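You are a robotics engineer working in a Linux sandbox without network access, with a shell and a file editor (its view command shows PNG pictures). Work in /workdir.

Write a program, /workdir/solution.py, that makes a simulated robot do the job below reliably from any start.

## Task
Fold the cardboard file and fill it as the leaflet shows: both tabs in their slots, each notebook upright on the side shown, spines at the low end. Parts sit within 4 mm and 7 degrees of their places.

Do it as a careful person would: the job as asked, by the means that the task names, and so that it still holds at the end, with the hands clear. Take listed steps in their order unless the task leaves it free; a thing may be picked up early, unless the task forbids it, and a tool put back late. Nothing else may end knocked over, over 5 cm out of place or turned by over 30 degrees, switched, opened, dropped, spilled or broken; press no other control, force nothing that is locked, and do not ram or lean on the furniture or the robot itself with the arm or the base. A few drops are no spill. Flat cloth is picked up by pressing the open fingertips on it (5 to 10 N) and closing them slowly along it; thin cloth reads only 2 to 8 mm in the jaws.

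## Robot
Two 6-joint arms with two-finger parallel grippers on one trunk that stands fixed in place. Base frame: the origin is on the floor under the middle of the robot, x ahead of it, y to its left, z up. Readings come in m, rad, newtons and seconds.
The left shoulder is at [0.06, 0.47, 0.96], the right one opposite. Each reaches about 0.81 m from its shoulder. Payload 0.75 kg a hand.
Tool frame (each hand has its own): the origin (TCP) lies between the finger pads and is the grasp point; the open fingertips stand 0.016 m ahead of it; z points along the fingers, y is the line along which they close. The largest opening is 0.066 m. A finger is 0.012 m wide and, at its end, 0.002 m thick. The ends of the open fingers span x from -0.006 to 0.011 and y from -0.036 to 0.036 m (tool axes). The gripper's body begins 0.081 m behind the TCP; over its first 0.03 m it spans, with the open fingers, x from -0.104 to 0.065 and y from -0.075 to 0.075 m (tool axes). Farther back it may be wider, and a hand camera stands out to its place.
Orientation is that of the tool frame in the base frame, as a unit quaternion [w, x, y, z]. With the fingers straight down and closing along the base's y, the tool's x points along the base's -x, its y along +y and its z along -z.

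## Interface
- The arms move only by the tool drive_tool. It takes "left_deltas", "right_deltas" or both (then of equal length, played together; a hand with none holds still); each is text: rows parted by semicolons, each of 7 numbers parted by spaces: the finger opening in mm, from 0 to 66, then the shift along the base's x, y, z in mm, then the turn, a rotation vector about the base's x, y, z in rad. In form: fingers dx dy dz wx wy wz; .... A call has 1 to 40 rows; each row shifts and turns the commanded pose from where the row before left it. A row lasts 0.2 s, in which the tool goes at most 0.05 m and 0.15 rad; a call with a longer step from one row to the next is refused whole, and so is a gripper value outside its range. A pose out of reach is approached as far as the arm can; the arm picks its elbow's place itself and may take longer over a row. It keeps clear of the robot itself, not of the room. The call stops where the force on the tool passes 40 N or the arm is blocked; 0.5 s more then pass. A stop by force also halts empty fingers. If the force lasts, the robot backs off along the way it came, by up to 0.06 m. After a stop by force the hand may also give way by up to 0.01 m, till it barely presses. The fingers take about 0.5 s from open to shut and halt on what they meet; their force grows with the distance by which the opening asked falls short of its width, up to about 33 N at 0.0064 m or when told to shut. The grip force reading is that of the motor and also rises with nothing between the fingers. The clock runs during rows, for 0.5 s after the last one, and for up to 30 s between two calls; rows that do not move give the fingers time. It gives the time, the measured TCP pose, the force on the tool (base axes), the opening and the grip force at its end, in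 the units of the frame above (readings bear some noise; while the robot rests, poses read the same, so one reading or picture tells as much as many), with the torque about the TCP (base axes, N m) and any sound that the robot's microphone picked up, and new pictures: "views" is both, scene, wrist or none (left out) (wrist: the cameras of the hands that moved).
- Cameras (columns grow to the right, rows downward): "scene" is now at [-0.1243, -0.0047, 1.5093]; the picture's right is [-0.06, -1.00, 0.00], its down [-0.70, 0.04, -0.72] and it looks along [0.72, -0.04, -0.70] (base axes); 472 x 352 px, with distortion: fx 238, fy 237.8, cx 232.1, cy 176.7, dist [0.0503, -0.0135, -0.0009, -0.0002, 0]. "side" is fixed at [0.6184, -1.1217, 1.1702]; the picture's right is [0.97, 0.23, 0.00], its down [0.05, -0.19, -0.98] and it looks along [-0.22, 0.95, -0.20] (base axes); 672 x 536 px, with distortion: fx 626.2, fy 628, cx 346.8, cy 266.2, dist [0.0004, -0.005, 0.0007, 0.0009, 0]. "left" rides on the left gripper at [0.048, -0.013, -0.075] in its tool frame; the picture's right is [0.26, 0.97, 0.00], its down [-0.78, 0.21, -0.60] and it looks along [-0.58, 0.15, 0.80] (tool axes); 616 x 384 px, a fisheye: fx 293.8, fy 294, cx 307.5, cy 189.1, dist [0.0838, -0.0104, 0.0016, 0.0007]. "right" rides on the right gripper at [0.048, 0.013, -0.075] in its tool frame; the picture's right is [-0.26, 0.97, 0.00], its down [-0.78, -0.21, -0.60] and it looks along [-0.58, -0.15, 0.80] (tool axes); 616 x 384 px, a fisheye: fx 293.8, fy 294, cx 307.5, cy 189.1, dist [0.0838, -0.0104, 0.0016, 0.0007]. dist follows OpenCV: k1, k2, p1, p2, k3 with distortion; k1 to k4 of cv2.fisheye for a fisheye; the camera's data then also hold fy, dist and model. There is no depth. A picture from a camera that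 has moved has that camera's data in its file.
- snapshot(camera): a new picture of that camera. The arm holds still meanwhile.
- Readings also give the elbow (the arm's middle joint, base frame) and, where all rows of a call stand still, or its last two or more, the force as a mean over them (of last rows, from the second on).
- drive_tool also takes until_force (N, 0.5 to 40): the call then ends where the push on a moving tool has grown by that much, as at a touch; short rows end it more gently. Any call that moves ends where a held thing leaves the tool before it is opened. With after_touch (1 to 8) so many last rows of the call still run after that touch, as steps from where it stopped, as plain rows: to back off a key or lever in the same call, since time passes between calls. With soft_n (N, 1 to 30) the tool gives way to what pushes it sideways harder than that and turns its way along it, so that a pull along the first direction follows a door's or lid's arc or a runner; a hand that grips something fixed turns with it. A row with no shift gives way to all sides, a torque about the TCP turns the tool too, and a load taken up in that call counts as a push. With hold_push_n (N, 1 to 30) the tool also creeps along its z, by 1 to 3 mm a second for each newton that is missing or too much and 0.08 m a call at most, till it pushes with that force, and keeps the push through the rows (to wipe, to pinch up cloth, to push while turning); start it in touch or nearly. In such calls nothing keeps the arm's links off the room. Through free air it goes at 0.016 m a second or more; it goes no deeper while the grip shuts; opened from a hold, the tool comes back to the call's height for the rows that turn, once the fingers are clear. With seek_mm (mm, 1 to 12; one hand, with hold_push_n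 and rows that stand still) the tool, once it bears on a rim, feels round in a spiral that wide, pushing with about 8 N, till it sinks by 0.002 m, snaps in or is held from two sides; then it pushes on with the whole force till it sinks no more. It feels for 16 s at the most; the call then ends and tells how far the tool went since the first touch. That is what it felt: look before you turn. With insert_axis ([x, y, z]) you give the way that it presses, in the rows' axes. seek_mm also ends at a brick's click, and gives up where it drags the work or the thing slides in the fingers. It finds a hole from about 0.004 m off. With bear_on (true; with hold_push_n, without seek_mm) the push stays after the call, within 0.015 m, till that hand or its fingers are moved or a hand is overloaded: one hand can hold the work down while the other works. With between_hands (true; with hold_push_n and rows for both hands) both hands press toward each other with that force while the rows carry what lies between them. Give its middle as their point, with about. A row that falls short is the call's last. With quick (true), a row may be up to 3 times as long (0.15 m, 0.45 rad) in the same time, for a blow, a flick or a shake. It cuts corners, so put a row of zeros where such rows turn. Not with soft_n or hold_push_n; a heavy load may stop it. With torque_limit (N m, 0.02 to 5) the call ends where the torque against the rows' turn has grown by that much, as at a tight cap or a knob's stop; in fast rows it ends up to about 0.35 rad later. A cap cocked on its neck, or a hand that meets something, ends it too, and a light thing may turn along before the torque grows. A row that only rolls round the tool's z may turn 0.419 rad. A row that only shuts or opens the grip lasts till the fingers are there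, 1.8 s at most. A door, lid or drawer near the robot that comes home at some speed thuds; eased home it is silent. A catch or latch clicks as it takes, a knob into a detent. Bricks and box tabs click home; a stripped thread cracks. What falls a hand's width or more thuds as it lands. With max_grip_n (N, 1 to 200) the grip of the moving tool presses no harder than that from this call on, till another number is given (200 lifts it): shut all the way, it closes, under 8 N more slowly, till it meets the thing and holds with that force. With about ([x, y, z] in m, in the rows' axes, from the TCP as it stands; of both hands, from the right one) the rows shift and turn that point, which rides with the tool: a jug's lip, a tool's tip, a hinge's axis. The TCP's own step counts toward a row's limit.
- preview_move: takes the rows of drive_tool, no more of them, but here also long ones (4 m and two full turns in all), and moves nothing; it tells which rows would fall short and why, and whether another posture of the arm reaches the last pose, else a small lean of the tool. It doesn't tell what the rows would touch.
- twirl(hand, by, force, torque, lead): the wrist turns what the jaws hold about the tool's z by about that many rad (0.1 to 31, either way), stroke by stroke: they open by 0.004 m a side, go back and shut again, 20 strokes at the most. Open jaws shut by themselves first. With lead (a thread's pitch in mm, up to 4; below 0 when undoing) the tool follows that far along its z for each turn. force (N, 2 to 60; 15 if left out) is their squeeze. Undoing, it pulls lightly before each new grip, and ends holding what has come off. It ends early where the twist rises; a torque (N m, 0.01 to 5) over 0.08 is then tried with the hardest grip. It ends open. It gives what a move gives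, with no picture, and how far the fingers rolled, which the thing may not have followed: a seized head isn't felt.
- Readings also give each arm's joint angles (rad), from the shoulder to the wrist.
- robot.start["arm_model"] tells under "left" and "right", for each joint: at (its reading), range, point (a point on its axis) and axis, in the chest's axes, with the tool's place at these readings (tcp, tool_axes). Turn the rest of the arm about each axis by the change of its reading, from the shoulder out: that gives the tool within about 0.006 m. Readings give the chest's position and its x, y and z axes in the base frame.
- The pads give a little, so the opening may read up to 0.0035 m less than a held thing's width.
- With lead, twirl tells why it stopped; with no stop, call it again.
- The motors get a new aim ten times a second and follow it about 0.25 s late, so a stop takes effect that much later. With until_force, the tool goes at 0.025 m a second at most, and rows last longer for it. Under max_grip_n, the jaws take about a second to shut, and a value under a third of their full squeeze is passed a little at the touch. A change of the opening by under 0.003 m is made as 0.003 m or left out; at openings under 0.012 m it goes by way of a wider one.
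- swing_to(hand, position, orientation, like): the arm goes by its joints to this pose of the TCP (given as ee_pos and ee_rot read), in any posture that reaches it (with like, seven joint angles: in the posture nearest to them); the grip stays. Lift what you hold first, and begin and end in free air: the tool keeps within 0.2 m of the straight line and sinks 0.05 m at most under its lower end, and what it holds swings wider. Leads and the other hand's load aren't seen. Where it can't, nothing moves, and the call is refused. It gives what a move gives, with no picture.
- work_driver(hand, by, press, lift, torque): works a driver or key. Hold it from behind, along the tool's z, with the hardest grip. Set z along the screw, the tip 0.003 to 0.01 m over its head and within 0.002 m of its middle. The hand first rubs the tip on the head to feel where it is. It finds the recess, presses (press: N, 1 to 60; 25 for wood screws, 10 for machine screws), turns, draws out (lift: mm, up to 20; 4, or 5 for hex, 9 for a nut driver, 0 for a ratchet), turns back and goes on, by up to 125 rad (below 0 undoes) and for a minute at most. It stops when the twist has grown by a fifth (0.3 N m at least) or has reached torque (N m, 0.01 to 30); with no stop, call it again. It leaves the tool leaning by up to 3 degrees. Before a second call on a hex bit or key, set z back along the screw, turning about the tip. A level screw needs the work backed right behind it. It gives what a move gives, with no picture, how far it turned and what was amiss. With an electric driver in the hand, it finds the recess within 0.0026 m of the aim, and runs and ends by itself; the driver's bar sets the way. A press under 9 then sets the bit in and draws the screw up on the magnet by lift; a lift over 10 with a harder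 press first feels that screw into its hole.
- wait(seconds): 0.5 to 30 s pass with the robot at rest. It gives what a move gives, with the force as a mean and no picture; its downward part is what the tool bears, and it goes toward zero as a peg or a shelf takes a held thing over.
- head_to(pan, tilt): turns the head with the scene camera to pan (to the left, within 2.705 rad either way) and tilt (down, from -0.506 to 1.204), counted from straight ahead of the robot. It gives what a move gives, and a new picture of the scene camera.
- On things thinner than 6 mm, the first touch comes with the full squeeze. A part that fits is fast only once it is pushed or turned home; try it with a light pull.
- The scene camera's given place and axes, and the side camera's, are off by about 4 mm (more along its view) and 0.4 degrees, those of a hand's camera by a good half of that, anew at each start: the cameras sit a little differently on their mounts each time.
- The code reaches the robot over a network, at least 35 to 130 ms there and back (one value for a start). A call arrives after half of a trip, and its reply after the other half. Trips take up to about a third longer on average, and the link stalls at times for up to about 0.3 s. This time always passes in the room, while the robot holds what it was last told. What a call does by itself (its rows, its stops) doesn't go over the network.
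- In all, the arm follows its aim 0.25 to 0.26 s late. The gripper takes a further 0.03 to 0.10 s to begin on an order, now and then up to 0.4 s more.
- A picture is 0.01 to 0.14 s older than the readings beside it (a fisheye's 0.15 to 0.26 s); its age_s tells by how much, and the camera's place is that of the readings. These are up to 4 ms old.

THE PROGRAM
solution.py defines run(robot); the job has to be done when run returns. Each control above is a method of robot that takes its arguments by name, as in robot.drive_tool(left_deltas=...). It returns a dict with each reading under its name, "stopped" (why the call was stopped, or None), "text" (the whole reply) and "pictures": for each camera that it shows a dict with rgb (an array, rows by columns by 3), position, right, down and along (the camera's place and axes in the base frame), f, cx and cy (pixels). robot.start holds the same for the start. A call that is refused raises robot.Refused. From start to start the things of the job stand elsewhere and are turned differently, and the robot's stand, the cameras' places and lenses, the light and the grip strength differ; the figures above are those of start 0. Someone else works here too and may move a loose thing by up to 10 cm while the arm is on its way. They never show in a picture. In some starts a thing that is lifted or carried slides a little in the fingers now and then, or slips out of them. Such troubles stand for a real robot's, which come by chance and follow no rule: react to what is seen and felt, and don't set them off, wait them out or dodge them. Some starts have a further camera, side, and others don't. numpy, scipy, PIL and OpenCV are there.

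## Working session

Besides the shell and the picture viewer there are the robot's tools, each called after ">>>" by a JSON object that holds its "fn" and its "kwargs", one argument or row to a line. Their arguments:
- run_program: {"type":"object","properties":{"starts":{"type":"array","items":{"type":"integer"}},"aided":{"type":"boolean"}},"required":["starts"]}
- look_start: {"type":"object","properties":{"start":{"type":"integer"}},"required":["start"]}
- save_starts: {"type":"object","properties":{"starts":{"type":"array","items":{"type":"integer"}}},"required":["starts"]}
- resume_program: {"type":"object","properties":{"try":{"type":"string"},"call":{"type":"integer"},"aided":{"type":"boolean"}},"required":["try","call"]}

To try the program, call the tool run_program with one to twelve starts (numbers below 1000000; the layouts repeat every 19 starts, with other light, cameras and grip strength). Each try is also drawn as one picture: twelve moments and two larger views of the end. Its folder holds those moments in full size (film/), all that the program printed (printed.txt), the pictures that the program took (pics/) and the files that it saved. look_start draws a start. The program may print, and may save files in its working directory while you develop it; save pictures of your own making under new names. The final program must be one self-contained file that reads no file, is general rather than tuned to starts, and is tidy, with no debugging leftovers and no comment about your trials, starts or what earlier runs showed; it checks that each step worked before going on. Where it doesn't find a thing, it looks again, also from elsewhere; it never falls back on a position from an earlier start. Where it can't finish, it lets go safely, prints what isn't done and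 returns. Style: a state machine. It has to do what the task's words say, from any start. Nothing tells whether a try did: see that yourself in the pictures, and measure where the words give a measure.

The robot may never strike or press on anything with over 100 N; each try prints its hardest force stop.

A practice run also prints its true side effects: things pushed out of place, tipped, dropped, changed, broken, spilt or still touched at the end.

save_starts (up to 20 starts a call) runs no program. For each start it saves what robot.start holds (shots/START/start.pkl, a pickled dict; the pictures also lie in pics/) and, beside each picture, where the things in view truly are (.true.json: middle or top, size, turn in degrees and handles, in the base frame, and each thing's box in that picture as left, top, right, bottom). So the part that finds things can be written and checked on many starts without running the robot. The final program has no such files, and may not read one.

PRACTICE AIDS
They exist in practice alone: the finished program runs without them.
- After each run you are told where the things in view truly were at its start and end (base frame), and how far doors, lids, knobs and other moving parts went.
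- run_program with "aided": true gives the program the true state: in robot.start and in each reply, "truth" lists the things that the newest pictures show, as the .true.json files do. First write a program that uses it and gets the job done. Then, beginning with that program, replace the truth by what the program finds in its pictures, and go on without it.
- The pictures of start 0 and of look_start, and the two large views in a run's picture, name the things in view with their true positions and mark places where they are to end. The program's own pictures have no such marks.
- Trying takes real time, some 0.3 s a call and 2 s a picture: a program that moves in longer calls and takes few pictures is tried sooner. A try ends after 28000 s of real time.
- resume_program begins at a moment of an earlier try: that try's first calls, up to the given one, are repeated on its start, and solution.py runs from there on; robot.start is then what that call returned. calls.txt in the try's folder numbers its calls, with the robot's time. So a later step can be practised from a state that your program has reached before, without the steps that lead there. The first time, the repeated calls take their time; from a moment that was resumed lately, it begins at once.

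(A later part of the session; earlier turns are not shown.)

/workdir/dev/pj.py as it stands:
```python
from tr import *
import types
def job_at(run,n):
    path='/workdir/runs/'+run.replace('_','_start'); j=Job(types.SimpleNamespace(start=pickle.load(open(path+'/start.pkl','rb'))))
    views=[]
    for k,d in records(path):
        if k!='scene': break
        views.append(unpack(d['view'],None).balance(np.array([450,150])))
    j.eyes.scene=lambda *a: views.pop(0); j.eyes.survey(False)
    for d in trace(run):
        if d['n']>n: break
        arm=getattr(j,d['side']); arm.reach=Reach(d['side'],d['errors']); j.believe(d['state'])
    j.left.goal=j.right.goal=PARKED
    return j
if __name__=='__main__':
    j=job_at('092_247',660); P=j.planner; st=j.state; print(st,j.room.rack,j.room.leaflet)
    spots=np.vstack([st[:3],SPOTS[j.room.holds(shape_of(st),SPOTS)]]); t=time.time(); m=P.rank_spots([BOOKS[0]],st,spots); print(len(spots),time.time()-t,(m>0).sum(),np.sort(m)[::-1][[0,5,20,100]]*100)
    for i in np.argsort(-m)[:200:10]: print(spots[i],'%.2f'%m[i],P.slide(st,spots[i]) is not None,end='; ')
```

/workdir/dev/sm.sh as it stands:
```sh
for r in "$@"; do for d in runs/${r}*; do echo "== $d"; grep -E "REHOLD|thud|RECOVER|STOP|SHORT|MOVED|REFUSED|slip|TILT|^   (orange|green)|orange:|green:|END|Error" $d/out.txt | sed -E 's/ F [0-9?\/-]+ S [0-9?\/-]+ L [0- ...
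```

```bash
cd /workdir; (python3 dev/tb.py > dev/p2.txt 2>&1 &); for s in 257 261 260 264 267; do grep -E "curl|latch" runs/097_start$s/out.txt | sed -E 's/ F [0-9?\/-]+ S [0-9?\/-]+//; s/ +/ /g' | cut -c1-130; echo; done; sed -n 1,6p runs/097_start267/out.txt | cut -c1-170
```

```text
 458 curl low wall:0(0.30) @444,122,-119 L 54/73/8 T 36/1/1 
 517 latch low wall:0(0.45) @445,129,-117 L 54/83/9 T 32/0/1 v3 REHOLD w27
 575 latch low wall:1(0.44) @441,140,-111 L 54/84/50 T 32/0/0 !fsle+19 v3 REHOLD w27
 634 latch low wall:0(0.31) @405,34,-131 L 87/84/95 T 33/0/0 click slip
 701 curl tall wall:0(0.32) @504,140,121 L 87/84/95 T 45/85/2 
 770 latch tall wall:0(0.38) @506,140,121 L 87/84/95 T 48/93/62 v3 slip slip REHOLD w11
 824 latch tall wall:2(0.26) @508,140,121 L 85/84/95 T 84/96/84 slip click

 465 curl low wall:9(0.38) @482,61,-120 L 53/72/6 T 36/1/1 
 522 latch low wall:1(0.29) @483,75,-112 L 53/73/57 T 34/1/1 !lwt+11,liw-11 v3 slip REHOLD w14
 564 latch low wall:0(0.38) @486,64,-111 L 87/82/97 T 33/1/1 e3 slip click
 598 curl tall wall:11(0.38) @489,62,-111 L 87/82/97 T 45/85/2 
 671 latch tall wall:0(0.28) @405,178,121 L 86/82/98 T 85/95/85 slip click

 432 curl low wall:5(0.40) @440,121,-109 L 53/65/22 T 37/1/1 !sste+11 
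 474 latch low wall:0(0.41) @440,118,-110 L 87/84/95 T 35/1/1 !sste+11 slip click
 510 curl tall wall:13(0.29) @441,115,-110 L 87/85/95 T 45/85/2 
 584 latch tall wall:4(0.42) @398,-1,-61 L 87/85/95 T 86/94/85 slip click

 460 curl low wall:0(0.31) @425,261,-61 L 53/74/8 T 37/1/1 
 504 latch low wall:0(0.33) @430,260,-62 L 86/85/94 T 35/1/1 !sste-11 slip slip click
 555 curl tall wall:2(0.31) @421,219,131 L 86/84/95 T 45/83/2 v3 
 611 latch tall wall:0(0.28) @420,214,130 L 86/84/95 T 84/94/86 slip click

 488 curl low wall:5(0.32) @428,21,-109 L 52/63/20 T 36/1/1 !sste+9 
 531 latch low wall:0(0.43) @430,14,-109 L 88/85/94 T 34/1/1 slip click slip
 566 curl tall wall:11(0.41) @431,12,-109 L 88/85/95 T 45/85/2 
 624 latch tall wall:4(0.34) @436,11,-111 L 87/84/95 T 86/88/92 slip slip click

  53 begin                        @350,122,-70 F 0/0/0 S 0/0/0 L 0/0/0 T 0/0/0? LOST 
  65 (look)                       @350,122,-70 F 0/0/0 S 0/0/0 L 0/0/0 T 0/0/0 v4 RECOVER(the file is not where it should be)
  88 lift first low ear:0(0.30)   @351,120,-70 F 0/31/0 S 0/0/0 L 0/0/0 T 0/0/0 v3 
 106 slide l 420,80,-60           @422,75,-60 F 0/31/0 S 0/0/0 L 1/-1/-1 T 0/0/0 
 130 lift first side:4(0.27)      @423,67,-60 F 19/31/0 S 1/0/0 L 1/0/-1 T 0/0/0 
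 149 lift second low ear:0(0.29)  @425,65,-61 F 19/31/0 S 0/30/0 L 0/0/0 T 0/0/0? 
```

```bash
cd /workdir && cat dev/p2.txt | tail -20; ls src; wc -l src/*; ps aux | grep python | head
```

```text
39 39
10_base.py
20_kin.py
30_card.py
40_view.py
45_fit.py
50_room.py
55_arm.py
57_cal.py
60_moves.py
65_books.py
68_survey.py
70_plan.py
75_eyes.py
80_job.py
   132 src/10_base.py
    63 src/20_kin.py
   187 src/30_card.py
   202 src/40_view.py
   117 src/45_fit.py
   161 src/50_room.py
   218 src/55_arm.py
   110 src/57_cal.py
   408 src/60_moves.py
   173 src/65_books.py
   156 src/68_survey.py
   136 src/70_plan.py
   129 src/75_eyes.py
   321 src/80_job.py
  2513 total
agent     6459  0.0  0.0   4320  2612 ?        S    12:30   0:00 grep python
```

```bash
cd /workdir && cat src/80_job.py
```

```text
# ------------------------------------------------------------------ the job

def errand(step):
    return step.name if isinstance(step, Fold) else f'put the {step.name} notebook in its place'


class Job:
    """A state machine: each state is a method that does its part and gives the next state."""

    MOST_TRIES, MOST_TROUBLES = 6, 20

    def __init__(self, robot):
        self.robot, self.room = robot, Room()
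        self.left, self.right = Arm(robot, 'left', self.room), Arm(robot, 'right', self.room)
        self.left.partner, self.right.partner = self.right, self.left
        self.eyes, self.planner = Eyes(robot, self.room), Planner(self.room, self.left, self.right)
        self.working = self.holder = self.watcher = self.load = self.doubted = None
        self.calibrated = self.lost = False
        self.state = self.expected = None
        self.clicked, self.filed, self.folded_at = set(), {}, []
        self.tries, self.slides, self.troubles = Counter(), 0, 0

    def run(self, state):
        while state and self.troubles < self.MOST_TROUBLES + 4:
            try:
                state = state()
            except (Trouble, self.robot.Refused, np.linalg.LinAlgError) as trouble:
                print('Trouble:', trouble)
                self.troubles += 1
                state = partial(self.recover, trouble) if self.troubles <= self.MOST_TROUBLES else self.finish

    # ------------------------------------------------------------- states

    def survey(self):
        for arm in (self.left, self.right):
            arm.park()
        self.believe(self.eyes.survey(elsewhere=self.troubles > 0))
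        return self.calibrate

    def calibrate(self):
        for arm, count, distances in ((self.left, 9, (280, 380)), (self.right, 6, (300, 500))):
            calibrate(self.use(arm), self.room, self.state, self.eyes.chance, count, distances)
            self.use(None)
            if spot_distance(self.state[:3], self.eyes.sight_file(self.state, 112, 48)) > 12:
                raise Trouble('the blank was moved while it was measured')
        self.calibrated = True
        return self.inspect

    def search(self):
        self.use(None)
        sighted = np.r_[self.eyes.sight_file(self.expected, 320, 180), self.expected[3:]]
        self.room.file_states = [self.state, self.expected, sighted]
        return partial(self.inspect, sighted)

    def inspect(self, sighted=None):
        expected = self.expected if sighted is None else sighted
        guesses = [expected, np.r_[expected[:3], self.state[3:]], self.state]
        guesses += [altered(expected, fold.result) for e in (LOW, TALL) if latched(expected, e) and e not in self.clicked
                    for fold in FOLDS if fold.name == f'curl the {END_WORD[e]} wall']
        guesses = [guess for i, guess in enumerate(guesses) if all(abs(guess - other).max() > 3 for other in guesses[:i])]
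        coming = [fold for fold in FOLDS if not fold.done(expected)][:1]
        creases = {name for name, slot in SLOT.items() if abs(expected - self.state)[slot] > 8}
        creases |= {name for fold in coming for name in list(fold.result)[:1]}
        self.believe(self.eyes.find_file(self.use(self.left), guesses, creases))
        for book in self.filed.values():
            self.room.put(book, self.eyes.find_book(self.left, book, self.place(book))[0])
        self.eyes.look_round()
        return self.decide

    def decide(self):
        steps = [fold for fold in FOLDS if not fold.done(self.state) and not self.filed]
        steps += [book for book in list(self.filed.values())[-1:] if not self.in_place(book, 3.2) and self.tries[book.name] < 3]
        steps += [book for book in BOOKS if book.name not in self.filed]
        if not steps or self.tries[steps[0].name] >= self.MOST_TRIES:
            return self.finish
        step = steps[0]
        failures = [spot for name, spot in self.folded_at if name == step.name]
        stuck = sum(spot_distance(self.state[:3], spot) < 40 for spot in failures) > 1
        movable = self.slides < 4 and not self.filed
        if movable and (stuck or self.planner.best_ease(step, self.state, self.state[None, :3])[0] < EASY - 0.03):
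            coming = [later for later in steps[:4] if later is not BOOKS[1]]
            found = self.planner.relocation(coming, self.state, failures if stuck else [])
            if found:
                return partial(self.slide, *found)
        self.slides = 0
        self.tries[step.name] += 1
        return partial(self.fold if isinstance(step, Fold) else self.adjust if step.name in self.filed else self.fetch, step)

    def slide(self, arm, script):
        self.slides += 1
        self.expected = np.r_[spot_of(on_table(self.state[:3]) @ script.carried[-1]), self.state[3:]]
        self.perform(arm, script)
        return self.inspect

    def fold(self, fold):
        self.folded_at.append((fold.name, self.state[:3]))
        way = self.choose_way(fold)
        self.expected = altered(self.state, fold.result)
        clicks = self.left.clicks + self.right.clicks
        self.perform(*self.planner.ways(fold, self.state)[way])
        if self.left.clicks + self.right.clicks > clicks:
            self.clicked |= {e for e in (LOW, TALL) if ('inner', e) in fold.result and latched(self.expected, e)}
        return self.inspect

    def fetch(self, book):
        """Take a notebook from where it stands and carry it to a gate near the file."""
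        if self.tries[book.name] > 1:
            self.use(self.right)
            self.eyes.sight_book(book)
        frame = self.look_at(book)
        grip, gate, out = way = self.planner.ways_to_load(book)[self.choose_way(book)]
        self.take(book, grip, self.planner.book_margins(book, way, self.state[None, :3]))
        route = book_route(book, frame, self.place(book)[None], gate, out)[0]
        self.load.bring(*route[1:5], step=6)
        self.load.bring(*route[5:12])
        return partial(self.insert, book, way_in(book, gate))

    def insert(self, book, stops):
        """Lower the notebook into the file, while the other hand's camera watches."""
        load = self.load
        self.reserve(self.place(book) @ stops)
        self.watch(load.frame, fit_held_book)
        if not load.can_follow(self.place(book) @ stops, Room()):
            raise Trouble(f'the {book.name} notebook has turned too far in the fingers')
        load.bring(*self.place(book) @ stops[:3], step=8)
        self.room.put(book, self.place(book))
        for aside in (0, -2, 2, -4):
            self.watch(load.frame, fit_held_book)
            if load.lower(*self.place(book) @ shift(y=aside) @ stops[2:], up(self.place(book), 4)):
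                return partial(self.seat, book)
            load.reach(up(load.frame, stops[2][2, 3] + TABLE - load.frame[2, 3]), 6)
        raise Trouble(f'the {book.name} notebook does not go into the file')

    def adjust(self, book):
        """Take hold of a notebook that stands in the file but not in its place, and shift it there."""
        frame, place = self.look_at(book), self.place(book)
        route = np.array([frame, up(frame, 14), up(place, 14), place])
        margins = [self.planner.carry_margins(book, grip, route[None]) for grip in book.grips]
        best = int(np.argmax([min(each_one.max(), 0.3) for each_one in margins]))
        if margins[best].max() < BARELY:
            raise Trouble(f'no room to {errand(book)}')
        self.take(book, book.grips[best], margins[best])
        self.reserve(route)
        self.load.shift_to(place)
        return partial(self.seat, book)

    def seat(self, book):
        """Stand the notebook on the file's floor, and shift it until it is seen to be in its place."""
        load = self.load
        for corrections in range(5):
            load.set_down(self.place(book))
            self.watch(self.place(book), fit_book)
            if corrections == 4 or misplaced(book, load.frame, self.state) < 1.8 + 0.2 * corrections:
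                break
            load.take()
            load.shift_to(self.place(book))
        self.let_go()
        return self.inspect

    def recover(self, trouble):
        self.expected = self.state if self.load else self.expected
        self.let_go()
        if not self.calibrated:
            return self.survey
        self.lost = isinstance(trouble, Lost) and not self.lost
        return self.search if self.lost else self.inspect

    def finish(self):
        self.let_go()
        self.use(None)
        if self.state is None:
            print('Not done: nothing was folded or filled.')
            return
        undone = [fold for fold in FOLDS if not fold.done(self.state)] + [book for book in BOOKS if not self.in_place(book, 4)]
        print('Not done: ' + '; '.join(map(errand, undone)) + '.' if undone else 'The file is folded and filled.')

    # ------------------------------------------------------------ helpers

    def believe(self, state):
        for name, book in self.filed.items():
            self.room.put(book, on_table(state[:3]) @ inverse(on_table(self.state[:3])) @ self.room.books[name])
        self.state = self.expected = state
        self.room.file_states = [state]

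    def place(self, book):
        return on_table(self.state[:3]) @ book.place

    def in_place(self, book, within):
        return book.name in self.filed and misplaced(book, self.room.books[book.name], self.state) < within

    def confirm(self, view, outline, frame):
        """Make sure from the hand's camera that a thing has not been moved, unless it was just found there again."""
        doubted, self.doubted = self.doubted, None
        if (doubted is None or spot_distance(doubted, spot_of(frame)) > 5) and not self.eyes.still_there(view, outline, frame):
            self.expected, self.doubted = self.state, spot_of(frame)
            raise Trouble('what the hand came for does not look as it did')

    def look_at(self, book):
        """Measure a standing notebook with the camera of the hand that is to take it."""
        self.room.put(book, self.eyes.find_book(self.use(self.right), book, self.room.books[book.name])[0])
        return self.room.books[book.name]

    def take(self, book, grip, margins):
        """Grip a standing notebook, with the hand turned and the wrist bent in the way that has the widest margin."""
        arm, frame = self.right, self.room.books[book.name]
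        flip, posture, _ = np.unravel_index(margins.argmax(), margins.shape)
        tip = frame @ book_hold(book, *grip) @ (FLIP if flip else HERE)
        arm.travel(arm.reach.joints(hover(tip))[posture])
        self.confirm(book_view(arm.look(), book, self.room.hiding(book)), partial(book_outline, book, frame), frame)
        arm.grip(44, FULL)
        if not arm.move(tip, step=8):
            raise Trouble(f'the hand met something over the {book.name} notebook')
        self.load = Load(arm, book, frame)
        self.load.take()

    def reserve(self, frames):
        """Keep the watching arm out of the way that the notebook in the hand is to go."""
        load = self.load
        self.room.reserved = [box for frame in frames for box in (standing(frame, load.book.size), *load.arm.boxes(frame @ load.hold))]

    def watch(self, frame, fit):
        """Measure the notebook at the hand, and the file, with the other hand's camera."""
        load, self.watcher = self.load, self.load.arm.partner
        frame, views = self.eyes.find_book(self.watcher, load.book, frame, fit)
        load.seen_at(frame)
        self.believe(self.eyes.find_file(self.watcher, [self.state], (), [standing(frame, load.book.size)], views[-2:]))

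    def let_go(self):
        """Take the hands off whatever they are at. A notebook in the air is first stood somewhere."""
        arm, watcher, load = self.working, self.watcher, self.load
        self.watcher = None
        if watcher:
            watcher.travel(PARKED)
        self.room.reserved, self.load = [], None
        if load:
            load.leave(self.room, partial(self.planner.can_fetch, load.book, self.state))
            if misplaced(load.book, self.room.books[load.book.name], self.state) < 25:
                self.filed[load.book.name] = load.book
        elif arm:
            arm.push = np.zeros(3)
            arm.grip(WIDE)
            if self.room.distance(arm.tip[:3, 3]) < 50:
                arm.move(back(arm.tip, 40), up(back(arm.tip, 40), 40), step=10)
        self.release_hold()

    def use(self, arm):
        """Only one arm is over the table at a time."""
        if self.working not in (None, arm):
            self.working.park()
        self.working = arm
        return arm

    def choose_way(self, step):
        ease = self.planner.ease(step, self.state, self.state[None, :3])[:, 0]
        if ease.max() < BARELY:
            raise Trouble(f'no room to {errand(step)}')
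        worth = [min(e, 0.3) - 0.005 * way - 0.06 * self.tries[step.name, way] - 0.2 * (e < FAIR) - (e < BARELY) for way, e in enumerate(ease)]
        way = int(np.argmax(worth))
        self.tries[step.name, way] += 1
        return way

    def perform(self, arm, script):
        """Play a script on the file, while the other hand holds it if need be."""
        turned = self.approach(self.use(arm), script)
        view = arm.look().balance(self.state[:2]).but(boxes=self.eyes.in_the_way(arm))
        self.confirm(view, partial(contour, self.state), on_table(self.state[:3]))
        self.room.file_states = [self.state, self.expected]
        if script.holds and not self.hold(arm, script):
            raise Trouble('the other hand missed the side')
        self.play(arm, script, turned)
        self.release_hold()
        arm.grip(WIDE)

    def approach(self, arm, script):
        """Go to where a script begins, in the posture that suits it best; gives the way round of the hand."""
        margins = script.margins(arm, self.state[None, :3])[..., 0]
        flip, posture = np.unravel_index(margins.argmax(), margins.shape)
        turned = FLIP if flip else HERE
        arm.travel(arm.reach.joints(on_table(self.state[:3]) @ script.path()[0] @ turned)[posture])
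        return turned

    def play(self, arm, script, turned):
        arm.grip(script[0][2]['opening'], FULL)
        halted, clicks = False, arm.clicks
        for i, (action, args, options) in enumerate(script):
            if action == 'go_on_alone':
                self.release_hold()
            elif action == 'hold_unless_clicked':
                if arm.clicks == clicks:
                    self.hold(arm, script)
            elif action == 'move':
                tips = on_table(self.state[:3]) @ np.array(args) @ turned
                first = np.linalg.norm((tips - arm.tip)[:, :3, 3], axis=1).argmin() if halted else 0
                opening = np.broadcast_to(arm.opening if options['opening'] is None else options['opening'], len(tips))[first:]
                halted = not arm.move(*tips[first:], **{**options, 'opening': opening})
                if halted and i < script.approach:
                    raise Trouble('the hand met something on its way to the card')
            else:
                getattr(arm, action)(*args)

    def hold(self, arm, script):
        """Grip the file with the other hand; false if its fingers miss the card."""
        hold = script.holds[script.hold_margins(arm, self.state[None, :3]).argmax()]
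        self.holder = arm.partner
        self.play(self.holder, hold, self.approach(self.holder, hold))
        return CARD - 3.5 < self.holder.width < 4 * CARD

    def release_hold(self):
        arm, self.holder = self.holder, None
        if arm:
            arm.press(0)
            arm.grip(26)
            arm.move(back(arm.tip, 85))
            arm.grip(WIDE)
            arm.park()


def run(robot):
    job = Job(robot)
    job.run(job.survey)
```

```bash
cd /workdir && cat src/65_books.py
```

```text
# ---------------------------------------------------------- the notebooks
# A notebook's frame: the origin under its middle, x from the spine to the fore-edge.

# Its weight in N; its redness and yellowness; the mix of red, green and blue in which it stands out; where it stands in
# the rack and where it ends in the file; how deep it is gripped; the grips, by the fingers' lean and their place along
# its top; how far to the second side of its place it comes over the file and goes down; and the gates it may come
# through: so far behind its place and so high.
Book = namedtuple('Book', 'name size weight tint mix slot place depth grips aside gates')
BOOKS = (Book('orange', np.array([150, 22, 185]), 4.8, (0.4, 0.4), (0.85, 0, -1.1), shift(0, 36, 10), shift(0, -14.5, CARD),
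              30, ((0, 0), (15, 3), (30, 2), (75, -16), (88, -14), (60, -22)), (7, 7), ((0, 160),)),
         Book('green', np.array([155, 24, 210]), 6.1, (-0.2, 0.2), (-2.3, 2.3, -0.45), shift(0, -36, 10), shift(0, 14, CARD),
              21, ((0, 0), (15, 3), (30, 5), (45, 5), (60, 3), (72, 0), (82, -5)), (12, -3), ((0, 212), (185, 156))))


def filed_before(book):
    return BOOKS[:[other.name for other in BOOKS].index(book.name)]


def standing(frame, size):
    return frame @ shift(z=size[2] / 2), size / 2


def outline_of(size):
    return grid(np.linspace(-0.5, 0.5, 7), (-0.5, 0.5), (0, 1)) * size


FILE_BOXES = [standing(shift(x), np.array([length, 68, height])) for x, length, height in ((0, 198, 72), (25, 148, 97), (55, 88, 126))]


def book_hold(book, lean, x):
    depth = book.depth if lean < 70 else book.depth - 4
    return hand((x, 0, book.size[2] - depth), (cs(lean)[1], 0, -cs(lean)[0]), Y)


def hover(tip):
    return up(back(tip, 75), 45)


def way_in(book, gate):
    """From the gate to the mouth of the file, and down to its floor; as frames from the notebook's place."""
    over, down = book.aside
    return pose(origin=[(-gate[0], over, gate[1]), (0, over, 154), (0, down, 152), (0, down, 108), (0, down, 66), (0, 0, 44)])


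def ways_out(book, frame):
    """The ways up from where a notebook stands, each as 6 frames.

    Far out the shoulder cannot raise it: so it may first be drawn back along the rack, and swung in about the wrist.
    """
    level = up(on_table(spot_of(frame)), carry(frame, outline_of(book.size)[::2])[:, 2].max() - TABLE)
    ways = []
    for draw, turn in ((0, 0), (60, 0), (110, 0), (160, 0), (170, 35)):
        swung = level @ shift(-draw) @ hinge((-210, 0, 0), Z, turn)
        ways.append([frame, up(level, 8), level @ shift(-draw, 0, 8), *[up(swung, height) for height in (8, 76, 140)]])
    return np.array(ways)


def book_route(book, frame, places, gate, way):
    """A notebook's frames on the way to each place: 6 to lift it; 6 across to the gate; then in."""
    out = ways_out(book, frame)[way]
    start, height = spot_of(out[-1]), out[-1, 2, 3] - TABLE
    down = places[:, None] @ way_in(book, gate)
    t = np.linspace(1 / 6, 5 / 6, 5)[:, None]
    across = on_table(start + spot_way(start, spot_of(down[:, 0]))[:, None] * t)
    across = across @ pose(origin=Z * (height + np.minimum(2 * t, 1) * (gate[1] - height)))
    return np.concatenate([np.broadcast_to(out, (len(places), 6, 4, 4)), across, down, places[:, None]], 1)


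def misplaced(book, frame, state):
    """How far a notebook is from its place; a degree counts as half a millimetre."""
    middle = shift(z=book.size[2] / 2)
    off = untwist(inverse(on_table(state[:3]) @ book.place @ middle) @ frame @ middle)
    return max(np.hypot(*off[:2]), np.degrees(np.linalg.norm(off[3:])) / 2)


class Load:
    """A notebook in a hand, and the way by which it came."""

    def __init__(self, arm, book, frame):
        self.arm, self.book, self.trail = arm, book, [frame]
        self.seen_at(frame)

    def seen_at(self, frame):
        self.hold = inverse(frame) @ self.arm.tip

    @property
    def frame(self):
        return self.arm.tip @ inverse(self.hold)

    @property
    def held(self):
        return abs(self.arm.width + 1.5 - self.book.size[1]) < 4

    @property
    def lag(self):
        """How far the hand has stayed above where it was sent."""
        return (self.arm.tip - self.arm.target)[2, 3]

    def can_follow(self, frames, room):
        path = np.array(fill_in(self.frame, frames, 40, 0.2)) @ self.hold
        return self.arm.reach.margins(path[None], room, 0.05)[0].max() > 0.04

    def take(self):
        self.arm.grip(0, FULL)
        if not self.held:
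            raise Trouble(f'the fingers missed the {self.book.name} notebook')
        self.arm.load = self.book.weight

    def reach(self, frame, step):
        """Take the notebook to a frame; false if it meets something or comes to rest on it."""
        arrived = self.arm.move(frame @ self.hold, step=step, angle=0.07)
        if not self.held:
            raise Trouble(f'the {self.book.name} notebook slipped from the fingers')
        return arrived and self.lag < 7

    def lower(self, *frames):
        """The same in short steps, each corrected by what the one before fell short."""
        for frame in fill_in(self.frame, frames, 14, 1):
            start = self.arm.goal
            if not self.reach(frame, 5):
                return False
            self.arm.trim(start)
        return True

    def bring(self, *frames, step=16):
        for frame in frames:
            if not self.reach(frame, step):
                raise Trouble(f'the {self.book.name} notebook met something')
            self.trail.append(frame)

    def shift_to(self, frame):
        """Lift the notebook a little, and bring it down to just over a frame nearby."""
        self.reach(up(self.frame, 14), 3)
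        self.lower(*[up(frame, height) for height in (14, 9, 4)])

    def set_down(self, frame):
        """Go down until the notebook stands, hand its weight over, and open the fingers a little."""
        for depth in (0, 3, 6, 9):
            if not self.reach(up(frame, -depth), 3) or self.lag > 3:
                break
        if self.lag - depth > 9:
            raise Trouble(f'the {self.book.name} notebook does not go down')
        self.arm.relax()
        self.arm.grip(self.book.size[1] + 10)

    def retreat(self, room, suits):
        """Go back with the notebook to a free spot that suits it, or else to where it came from."""
        outline, others = outline_of(self.book.size), room.without(self.book.name)
        while len(self.trail) > 2:
            here = self.trail.pop()
            self.reach(here, 8)
            spots = spot_of(here) + grid((0, -50, 50, -100, 100), (0, -50, 50, -100, 100), [0])
            for low in on_table(spots[others.holds(outline, spots, 30) & (here[2, 3] > TABLE + 130)]):
                path = np.array(fill_in(here, [here, up(low, here[2, 3] - TABLE), up(low, 4)], 40, 1))
                if others.distance(carry(path, outline) + 25 * Z).min() > 15 and self.can_follow(path, others) and suits(low):
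                    self.bring(*path, step=8)
                    return low
        return self.trail[0]

    def leave(self, room, suits):
        """Take the hand away, having put down what it still holds."""
        if self.held:
            frame = self.retreat(room, suits)
            room.put(self.book, frame)
            self.set_down(frame)
        elif self.arm.load:
            room.stand(self.book, spot_of(self.frame))
        self.arm.load = 0
        self.arm.grip(self.book.size[1] + 12)
        self.arm.move(up(self.arm.target, self.book.depth + 30), step=6)
        self.arm.grip(WIDE)
```

```bash
cd /workdir && cat dev/spy.py; cat dev/wrapper.py; cat dev/sm.sh
```

```text
"""Development harness: logs, marks for resuming, and the true state."""
import sys,pickle,glob,os,time,traceback,json
sys.path.insert(0,'/workdir/dev')
import sol
from sol import *
np.set_printoptions(precision=1,suppress=True,linewidth=200)
AB={'fs':('side',-1),'ss':('side',1),'fsle':('ear',-1,-1),'fste':('ear',-1,1),'ssle':('ear',1,-1),'sste':('ear',1,1),'tow':('outer',1),'twt':('top',1),'tiw':('inner',1),'low':('outer',-1),'lwt':('top',-1),'liw':('inner',-1)}
PIV={k:PANELS[n].point for k,n in AB.items()}; PIV.update(fste=(94,-92.8,1.5),sste=(94,92.8,1.5),fsle=(-94,-61.2,1.5),ssle=(-94,61.2,1.5))
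def short(name): return ''.join(w[0] for w in name.replace('cardboard file','').split()) if name.startswith('cardboard file') else None
W=np.eye(4); PLATFORM=TRUNK["platform"]
def true_file(th,old):
    st=np.zeros(15) if old is None else old.copy(); t={short(n):x for n,x in th.items() if short(n) is not None}
    for k,n in AB.items():
        if k in t: st[SLOT[n]]=t[k]['now']
    A=[];B=[];U=[];V=[]
    for k,x in t.items():
        if k=='': A.append((0,0,1.5)); B.append(x['centre'])
        elif k in AB: M=panel_frame(AB[k],st); U.append(M[:3,:3]@PANELS[AB[k]].axis); V.append(x['axis']); A.append(carry(M,PIV[k])); B.append(x['pivot'])
    if len(A)<2: return st,99,list(AB)
    A=np.array(A); B=1000*np.array(B); a0,b0=A.mean(0),B.mean(0)
    R=Rotation.align_vectors(np.vstack([B-b0,100*np.array(V)]),np.vstack([A-a0,100*np.array(U)]))[0].as_matrix()
    st[:3]=spot_of(W@pose(R,b0-R@a0)); return st,np.degrees(np.arccos(min(1,R[2,2]))),[k for k in AB if k not in t]
def text(st,stale=()):
    a=lambda *ks:'/'.join('%.0f%s'%(st[SLOT[AB[k]]]+0.,'?'*(k in stale)) for k in ks).replace('-0','0')
    return '@%.0f,%.0f,%.0f F %s S %s L %s T %s'%(*st[:3],a('fs','fsle','fste'),a('ss','ssle','sste'),a('low','lwt','liw'),a('tow','twt','tiw'))
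class Spy:
    def __init__(s,robot):
        s.r=robot; s.start=robot.start; s.Refused=robot.Refused; s.out=open('out.txt','w',buffering=1); s.truth={t['name']:t for t in robot.start.get('truth',[])}; s.fresh={}; s.notes=[]; s.time=0
    def pr(s,*a): print(*a,file=s.out)
    def __getattr__(s,name):
        def call(**kw):
            try: r=getattr(s.r,name)(**kw)
            except s.Refused as e: s.notes.append('REFUSED %s %s'%(name,str(e)[:90])); raise
            s.time=r.get('time_s',s.time)
            if name in('snapshot','head_to') or kw.get('views'): t={t['name']:t for t in r.get('truth',[])}; s.truth.update(t); s.fresh.update(t)
            for l in r['text'].split('\n'):
                if l.startswith('heard'): s.notes.append(l[7:])
                elif 'left the tool' in l: s.notes.append('slip')
                elif l.startswith('stopped'):
                    s.notes.append('STOP '+l.split(':')[1].split('(')[0].strip()[:50])
                    if name=='swing_to': s.notes.append(l+str(np.round(kw['like'],2).tolist())+str(r[kw['hand']+'_joint angles'])+str(r[kw['hand']+'_ft_force']))
                elif 'short' in l and not l.startswith('stops so') and name=='drive_tool': s.notes.append('SHORT '+l[:100])
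            return r
        return call
def pack(v): return dict(lens={k:x for k,x in v.lens.items() if k!='rgb'},png=cv2.imencode('.png',v.rgb)[1],place=v.place)
def unpack(d,side='left'): return View({**d['lens'],'rgb':cv2.imdecode(d['png'],1)},d['place'],free_of_fingers(side) if side else None)
KEPT=[0]
def keep(kind,**d):
    with open('data%s.pkl'%(KEPT[0]//25 or ''),'ab') as f: pickle.dump((kind,d),f)
    KEPT[0]+=1
def records(run):
    for i in range(20):
        p=run+'/data%s.pkl'%(i or '')
        if not os.path.exists(p): return
        with open(p,'rb') as f:
            while True:
                try: yield pickle.load(f)
                except EOFError: break
START=int(os.getcwd().split('start')[-1]) if 'start' in os.getcwd() else None
def true_book(truth,b):
    t=truth[b.name+' notebook']; return W@on_table((*1000*np.array(t['centre'][:2]),t['yaw']))@shift(z=1000*t['centre'][2]-b.size[2]/2-TABLE),t['tilt']
def ints(v): return ','.join('%.0f'%(x+0.) for x in v).replace('-0','0')
def tenths(v): return ','.join('%.1f'%x for x in v)
_call=Arm.call; JOB=[None]; SHOOT=[]
def traced(arm,control,**kw):
    _call(arm,control,**kw); j=JOB[0]
    if j is not None and j.state is not None:
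        r=arm.reply; d=dict(n=arm.robot.r._n,side=arm.side,control=control,doing=j.doing,state=j.state,target=arm.target,tip=arm.tip,goal=arm.goal,joints=arm.joints,opening=arm.opening,width=arm.width,force=arm.read('ft_force'),grip=arm.read('grasp_force'),push=arm.push,stopped=r['stopped'],rows=kw.get(arm.side+'_deltas','').count(';')+1,bias=arm.bias,errors=arm.reach.errors,fn=[f.name for f in traceback.extract_stack(limit=6)[:-1] if f.name not in('drive','play','perform')][-2:])
        if control!='swing_to' and any(j.doing.startswith(x) for x in SHOOT) and arm.tip[2,3]<TABLE+130:
            p=arm.robot.r.snapshot(camera=arm.side); d['view']=pack(View(p['pictures'][arm.side],arm.camera(arm.joints))); d['true']=true_file({t['name']:t for t in p.get('truth',[])},j.true)
        with open('trace.pkl','ab') as f: pickle.dump(d,f)
Arm.call=traced
class SpyEyes(Eyes):
    def scene(s,*head):
        v=super().scene(*head)
        if head: keep('scene',view=pack(v),head=head,truth=list(s.robot.truth.values()))
        return v
    def look_from(s,arm,places):
        views=Eyes.look_from(arm,places); s.views+=views; return views
    def find_file(s,arm,guesses,creases,boxes=(),earlier=()):
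        s.views=[]; j=s.job; s.robot.fresh={}; st=None; t0=time.process_time()
        try: st=super().find_file(arm,guesses,creases,boxes,earlier); return st
        finally:
            doing=j.doing; j.note_truth(st,len(s.views),bool(boxes))
            keep('file',views=[pack(v) for v in s.views],side=arm.side,before=j.state,expected=j.expected,guesses=guesses,creases=creases,boxes=s.in_the_way(arm,boxes),true=j.true,found=st,doing=doing,truth=dict(s.robot.truth))
    def find_book(s,arm,book,frame,fit=fit_book):
        s.views=[]; r=s.robot; r.fresh={}; F=None; j=s.job; boxes=s.room.hiding(book)+arm.partner.boxes(arm.partner.target)
        try: F,V=super().find_book(arm,book,frame,fit); return F,V
        finally:
            keep('book',views=[pack(v) for v in s.views],side=arm.side,book=book.name,frame=frame,held=fit is not fit_book,tip=arm.partner.target,read=arm.partner.tip,boxes=boxes,found=F,state=j.state,truth=dict(r.truth),arm=arm.partner.boxes(arm.partner.target),filed={n:s.room.things[n] for n in j.filed})
            if book.name+' notebook' in r.fresh:
                T,tilt=true_book(r.fresh,book); m=shift(z=book.size[2]/2); j.true=true_file(r.truth,j.true)[0]; P=inverse(on_table(j.true[:3])@book.place)@T
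                txt='   %s %s%d true%s tilt %.1f'%(book.name,'held' if fit is not fit_book else arm.side[0],len(s.views),' @'+tenths(P[:3,3])+' yaw %.1f'%spot_of(P)[2] if abs(P[:2,3]).max()<250 and arm.side=='left' else '',tilt)
                if F is not None: txt+=' err '+tenths((inverse(T@m)@F@m)[:3,3])+' yaw %.1f seen %s'%(spot_of(inverse(T)@F)[2],tenths(np.degrees(untwist(inverse(on_table(spot_of(F)))@F)[3:5])))
            else: txt='   %s unseen'%book.name
            r.pr(txt,'FAILED'*(F is None),' '.join(r.notes)); r.notes.clear()
    def still_there(s,view,outline,frame):
        ok=Eyes.still_there(view,outline,frame); j=s.job; what=outline.args
        keep('hover',view=pack(view),side=j.working.side,what=what if outline.func is contour else (what[0].name,what[1]),boxes=view.boxes,state=j.state,true=true_file(s.robot.truth,j.true)[0],truth=dict(s.robot.truth),doing=j.doing,ok=ok)
        if not ok: s.robot.notes.append('MOVED?')
        return ok
class Logged(Job):
    true=None; doing='begin'; stop_at=None; force={}
    def __init__(s,robot):
        super().__init__(robot); s.eyes=SpyEyes(robot,s.room); s.eyes.job=s; s.eyes.views=[]
    def calibrate(s):
        if s.robot.truth:
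            W[:]=HERE; W[:]=on_table(s.state[:3])@inverse(on_table(true_file(s.robot.truth,None)[0][:3])); keep('W',W=W.copy())
        return super().calibrate()
    def choose_way(s,step):
        s.doing=step.name; w=super().choose_way(step)
        if step.name in s.force: order=s.force[step.name]; n=len(step.moves(s.state)); w=w//n*n+order[(s.tries[step.name]-1)%len(order)]
        s.doing='%s:%s(%.2f)'%(step.name.replace('the ',''),w if isinstance(step,Fold) else '%s,%s,%d'%s.planner.ways_to_load(step)[w],s.planner.ease(step,s.state,s.state[None,:3])[w,0]); return w
    def slide(s,arm,script):
        s.doing='slide %s %s'%(arm.side[0],ints(spot_of(on_table(s.state[:3])@script.carried[-1]))); return super().slide(arm,script)
    def hold(s,arm,script):
        if arm.opening<30 and 'latch' in s.doing: s.robot.notes.append('REHOLD w%.0f'%arm.width)
        return super().hold(arm,script)
    def adjust(s,book):
        s.doing='adjust '+book.name; return super().adjust(book)
    def decide(s):
        nxt=super().decide()
        if s.stop_at and s.stop_at(s,nxt): return None
        return nxt
    def recover(s,trouble): s.robot.notes.append('RECOVER(%s)'%str(trouble)[:60]); return super().recover(trouble)
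    def note_truth(s,st=None,n=0,brief=False):
        r=s.robot; t=''
        if r.truth:
            s.true,tilt,stale=true_file(r.fresh,s.true); t=text(s.true,stale)+(' TILT %.0f'%tilt if tilt>1.5 else '')
            if st is None: t+=' LOST'
            else:
                d=st-s.true; d[:3]=spot_way(s.true[:3],st[:3].copy()); bad=['%s%+.0f'%(k,d[SLOT[x]]) for k,x in AB.items() if abs(d[SLOT[x]])>(4 if x[0] in('side','outer') else 9) and k not in stale]
                t+=' e%.0f'%np.hypot(*d[:2])*int(np.hypot(*d[:2])>2.5)+' yaw%+.0f'%d[2]*int(abs(d[2])>1.5)+(' !'+','.join(bad) if bad else '')+' v%d'%n*(n>2)
            if st is not None and (brief or s.filed):
                e='(file err %s%s)'%(tenths(spot_of(inverse(on_table(s.true[:3]))@on_table(st[:3]))),' v%d'%n*(n>2)); t+=' '+e
                if brief: r.notes.append(e); return
        elif st is not None: t=text(st)
        r.pr('%4d %-28s %s %s'%(r.r._n,s.doing,t,' '.join(r.notes))); r.notes.clear(); s.doing='(look)'
def launch(robot,cls,**attrs):
    spy=Spy(robot); t=time.time(); pickle.dump(dict(spy.start),open('start.pkl','wb')); job=JOB[0]=cls(spy)
    for k,v in attrs.items(): setattr(cls,k,staticmethod(v) if callable(v) else v)
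    try: job.run(job.survey)
    except Exception: spy.pr(traceback.format_exc()[-900:])
    spy.pr('END',job.doing,' '.join(spy.notes),'sim %.0f real %.0f cpu %.0f'%(spy.time,time.time()-t,time.process_time()))
import sys
sys.path.insert(0,'/workdir/dev')
from spy import *
def run(robot):
    launch(robot,Logged,MOST_TROUBLES=8)
for r in "$@"; do for d in runs/${r}*; do echo "== $d"; grep -E "REHOLD|thud|RECOVER|STOP|SHORT|MOVED|REFUSED|slip|TILT|^   (orange|green)|orange:|green:|END|Error" $d/out.txt | sed -E 's/ F [0-9?\/-]+ S [0-9?\/-]+ L [0-9?\/-]+ T [0-9?\/-]+//; s/ +/ /g; s/ seen [-0-9.,]+//; s/np.int64//; s/ tilt 0.0//; s/ true//' | cut -c1-170; done; done
```

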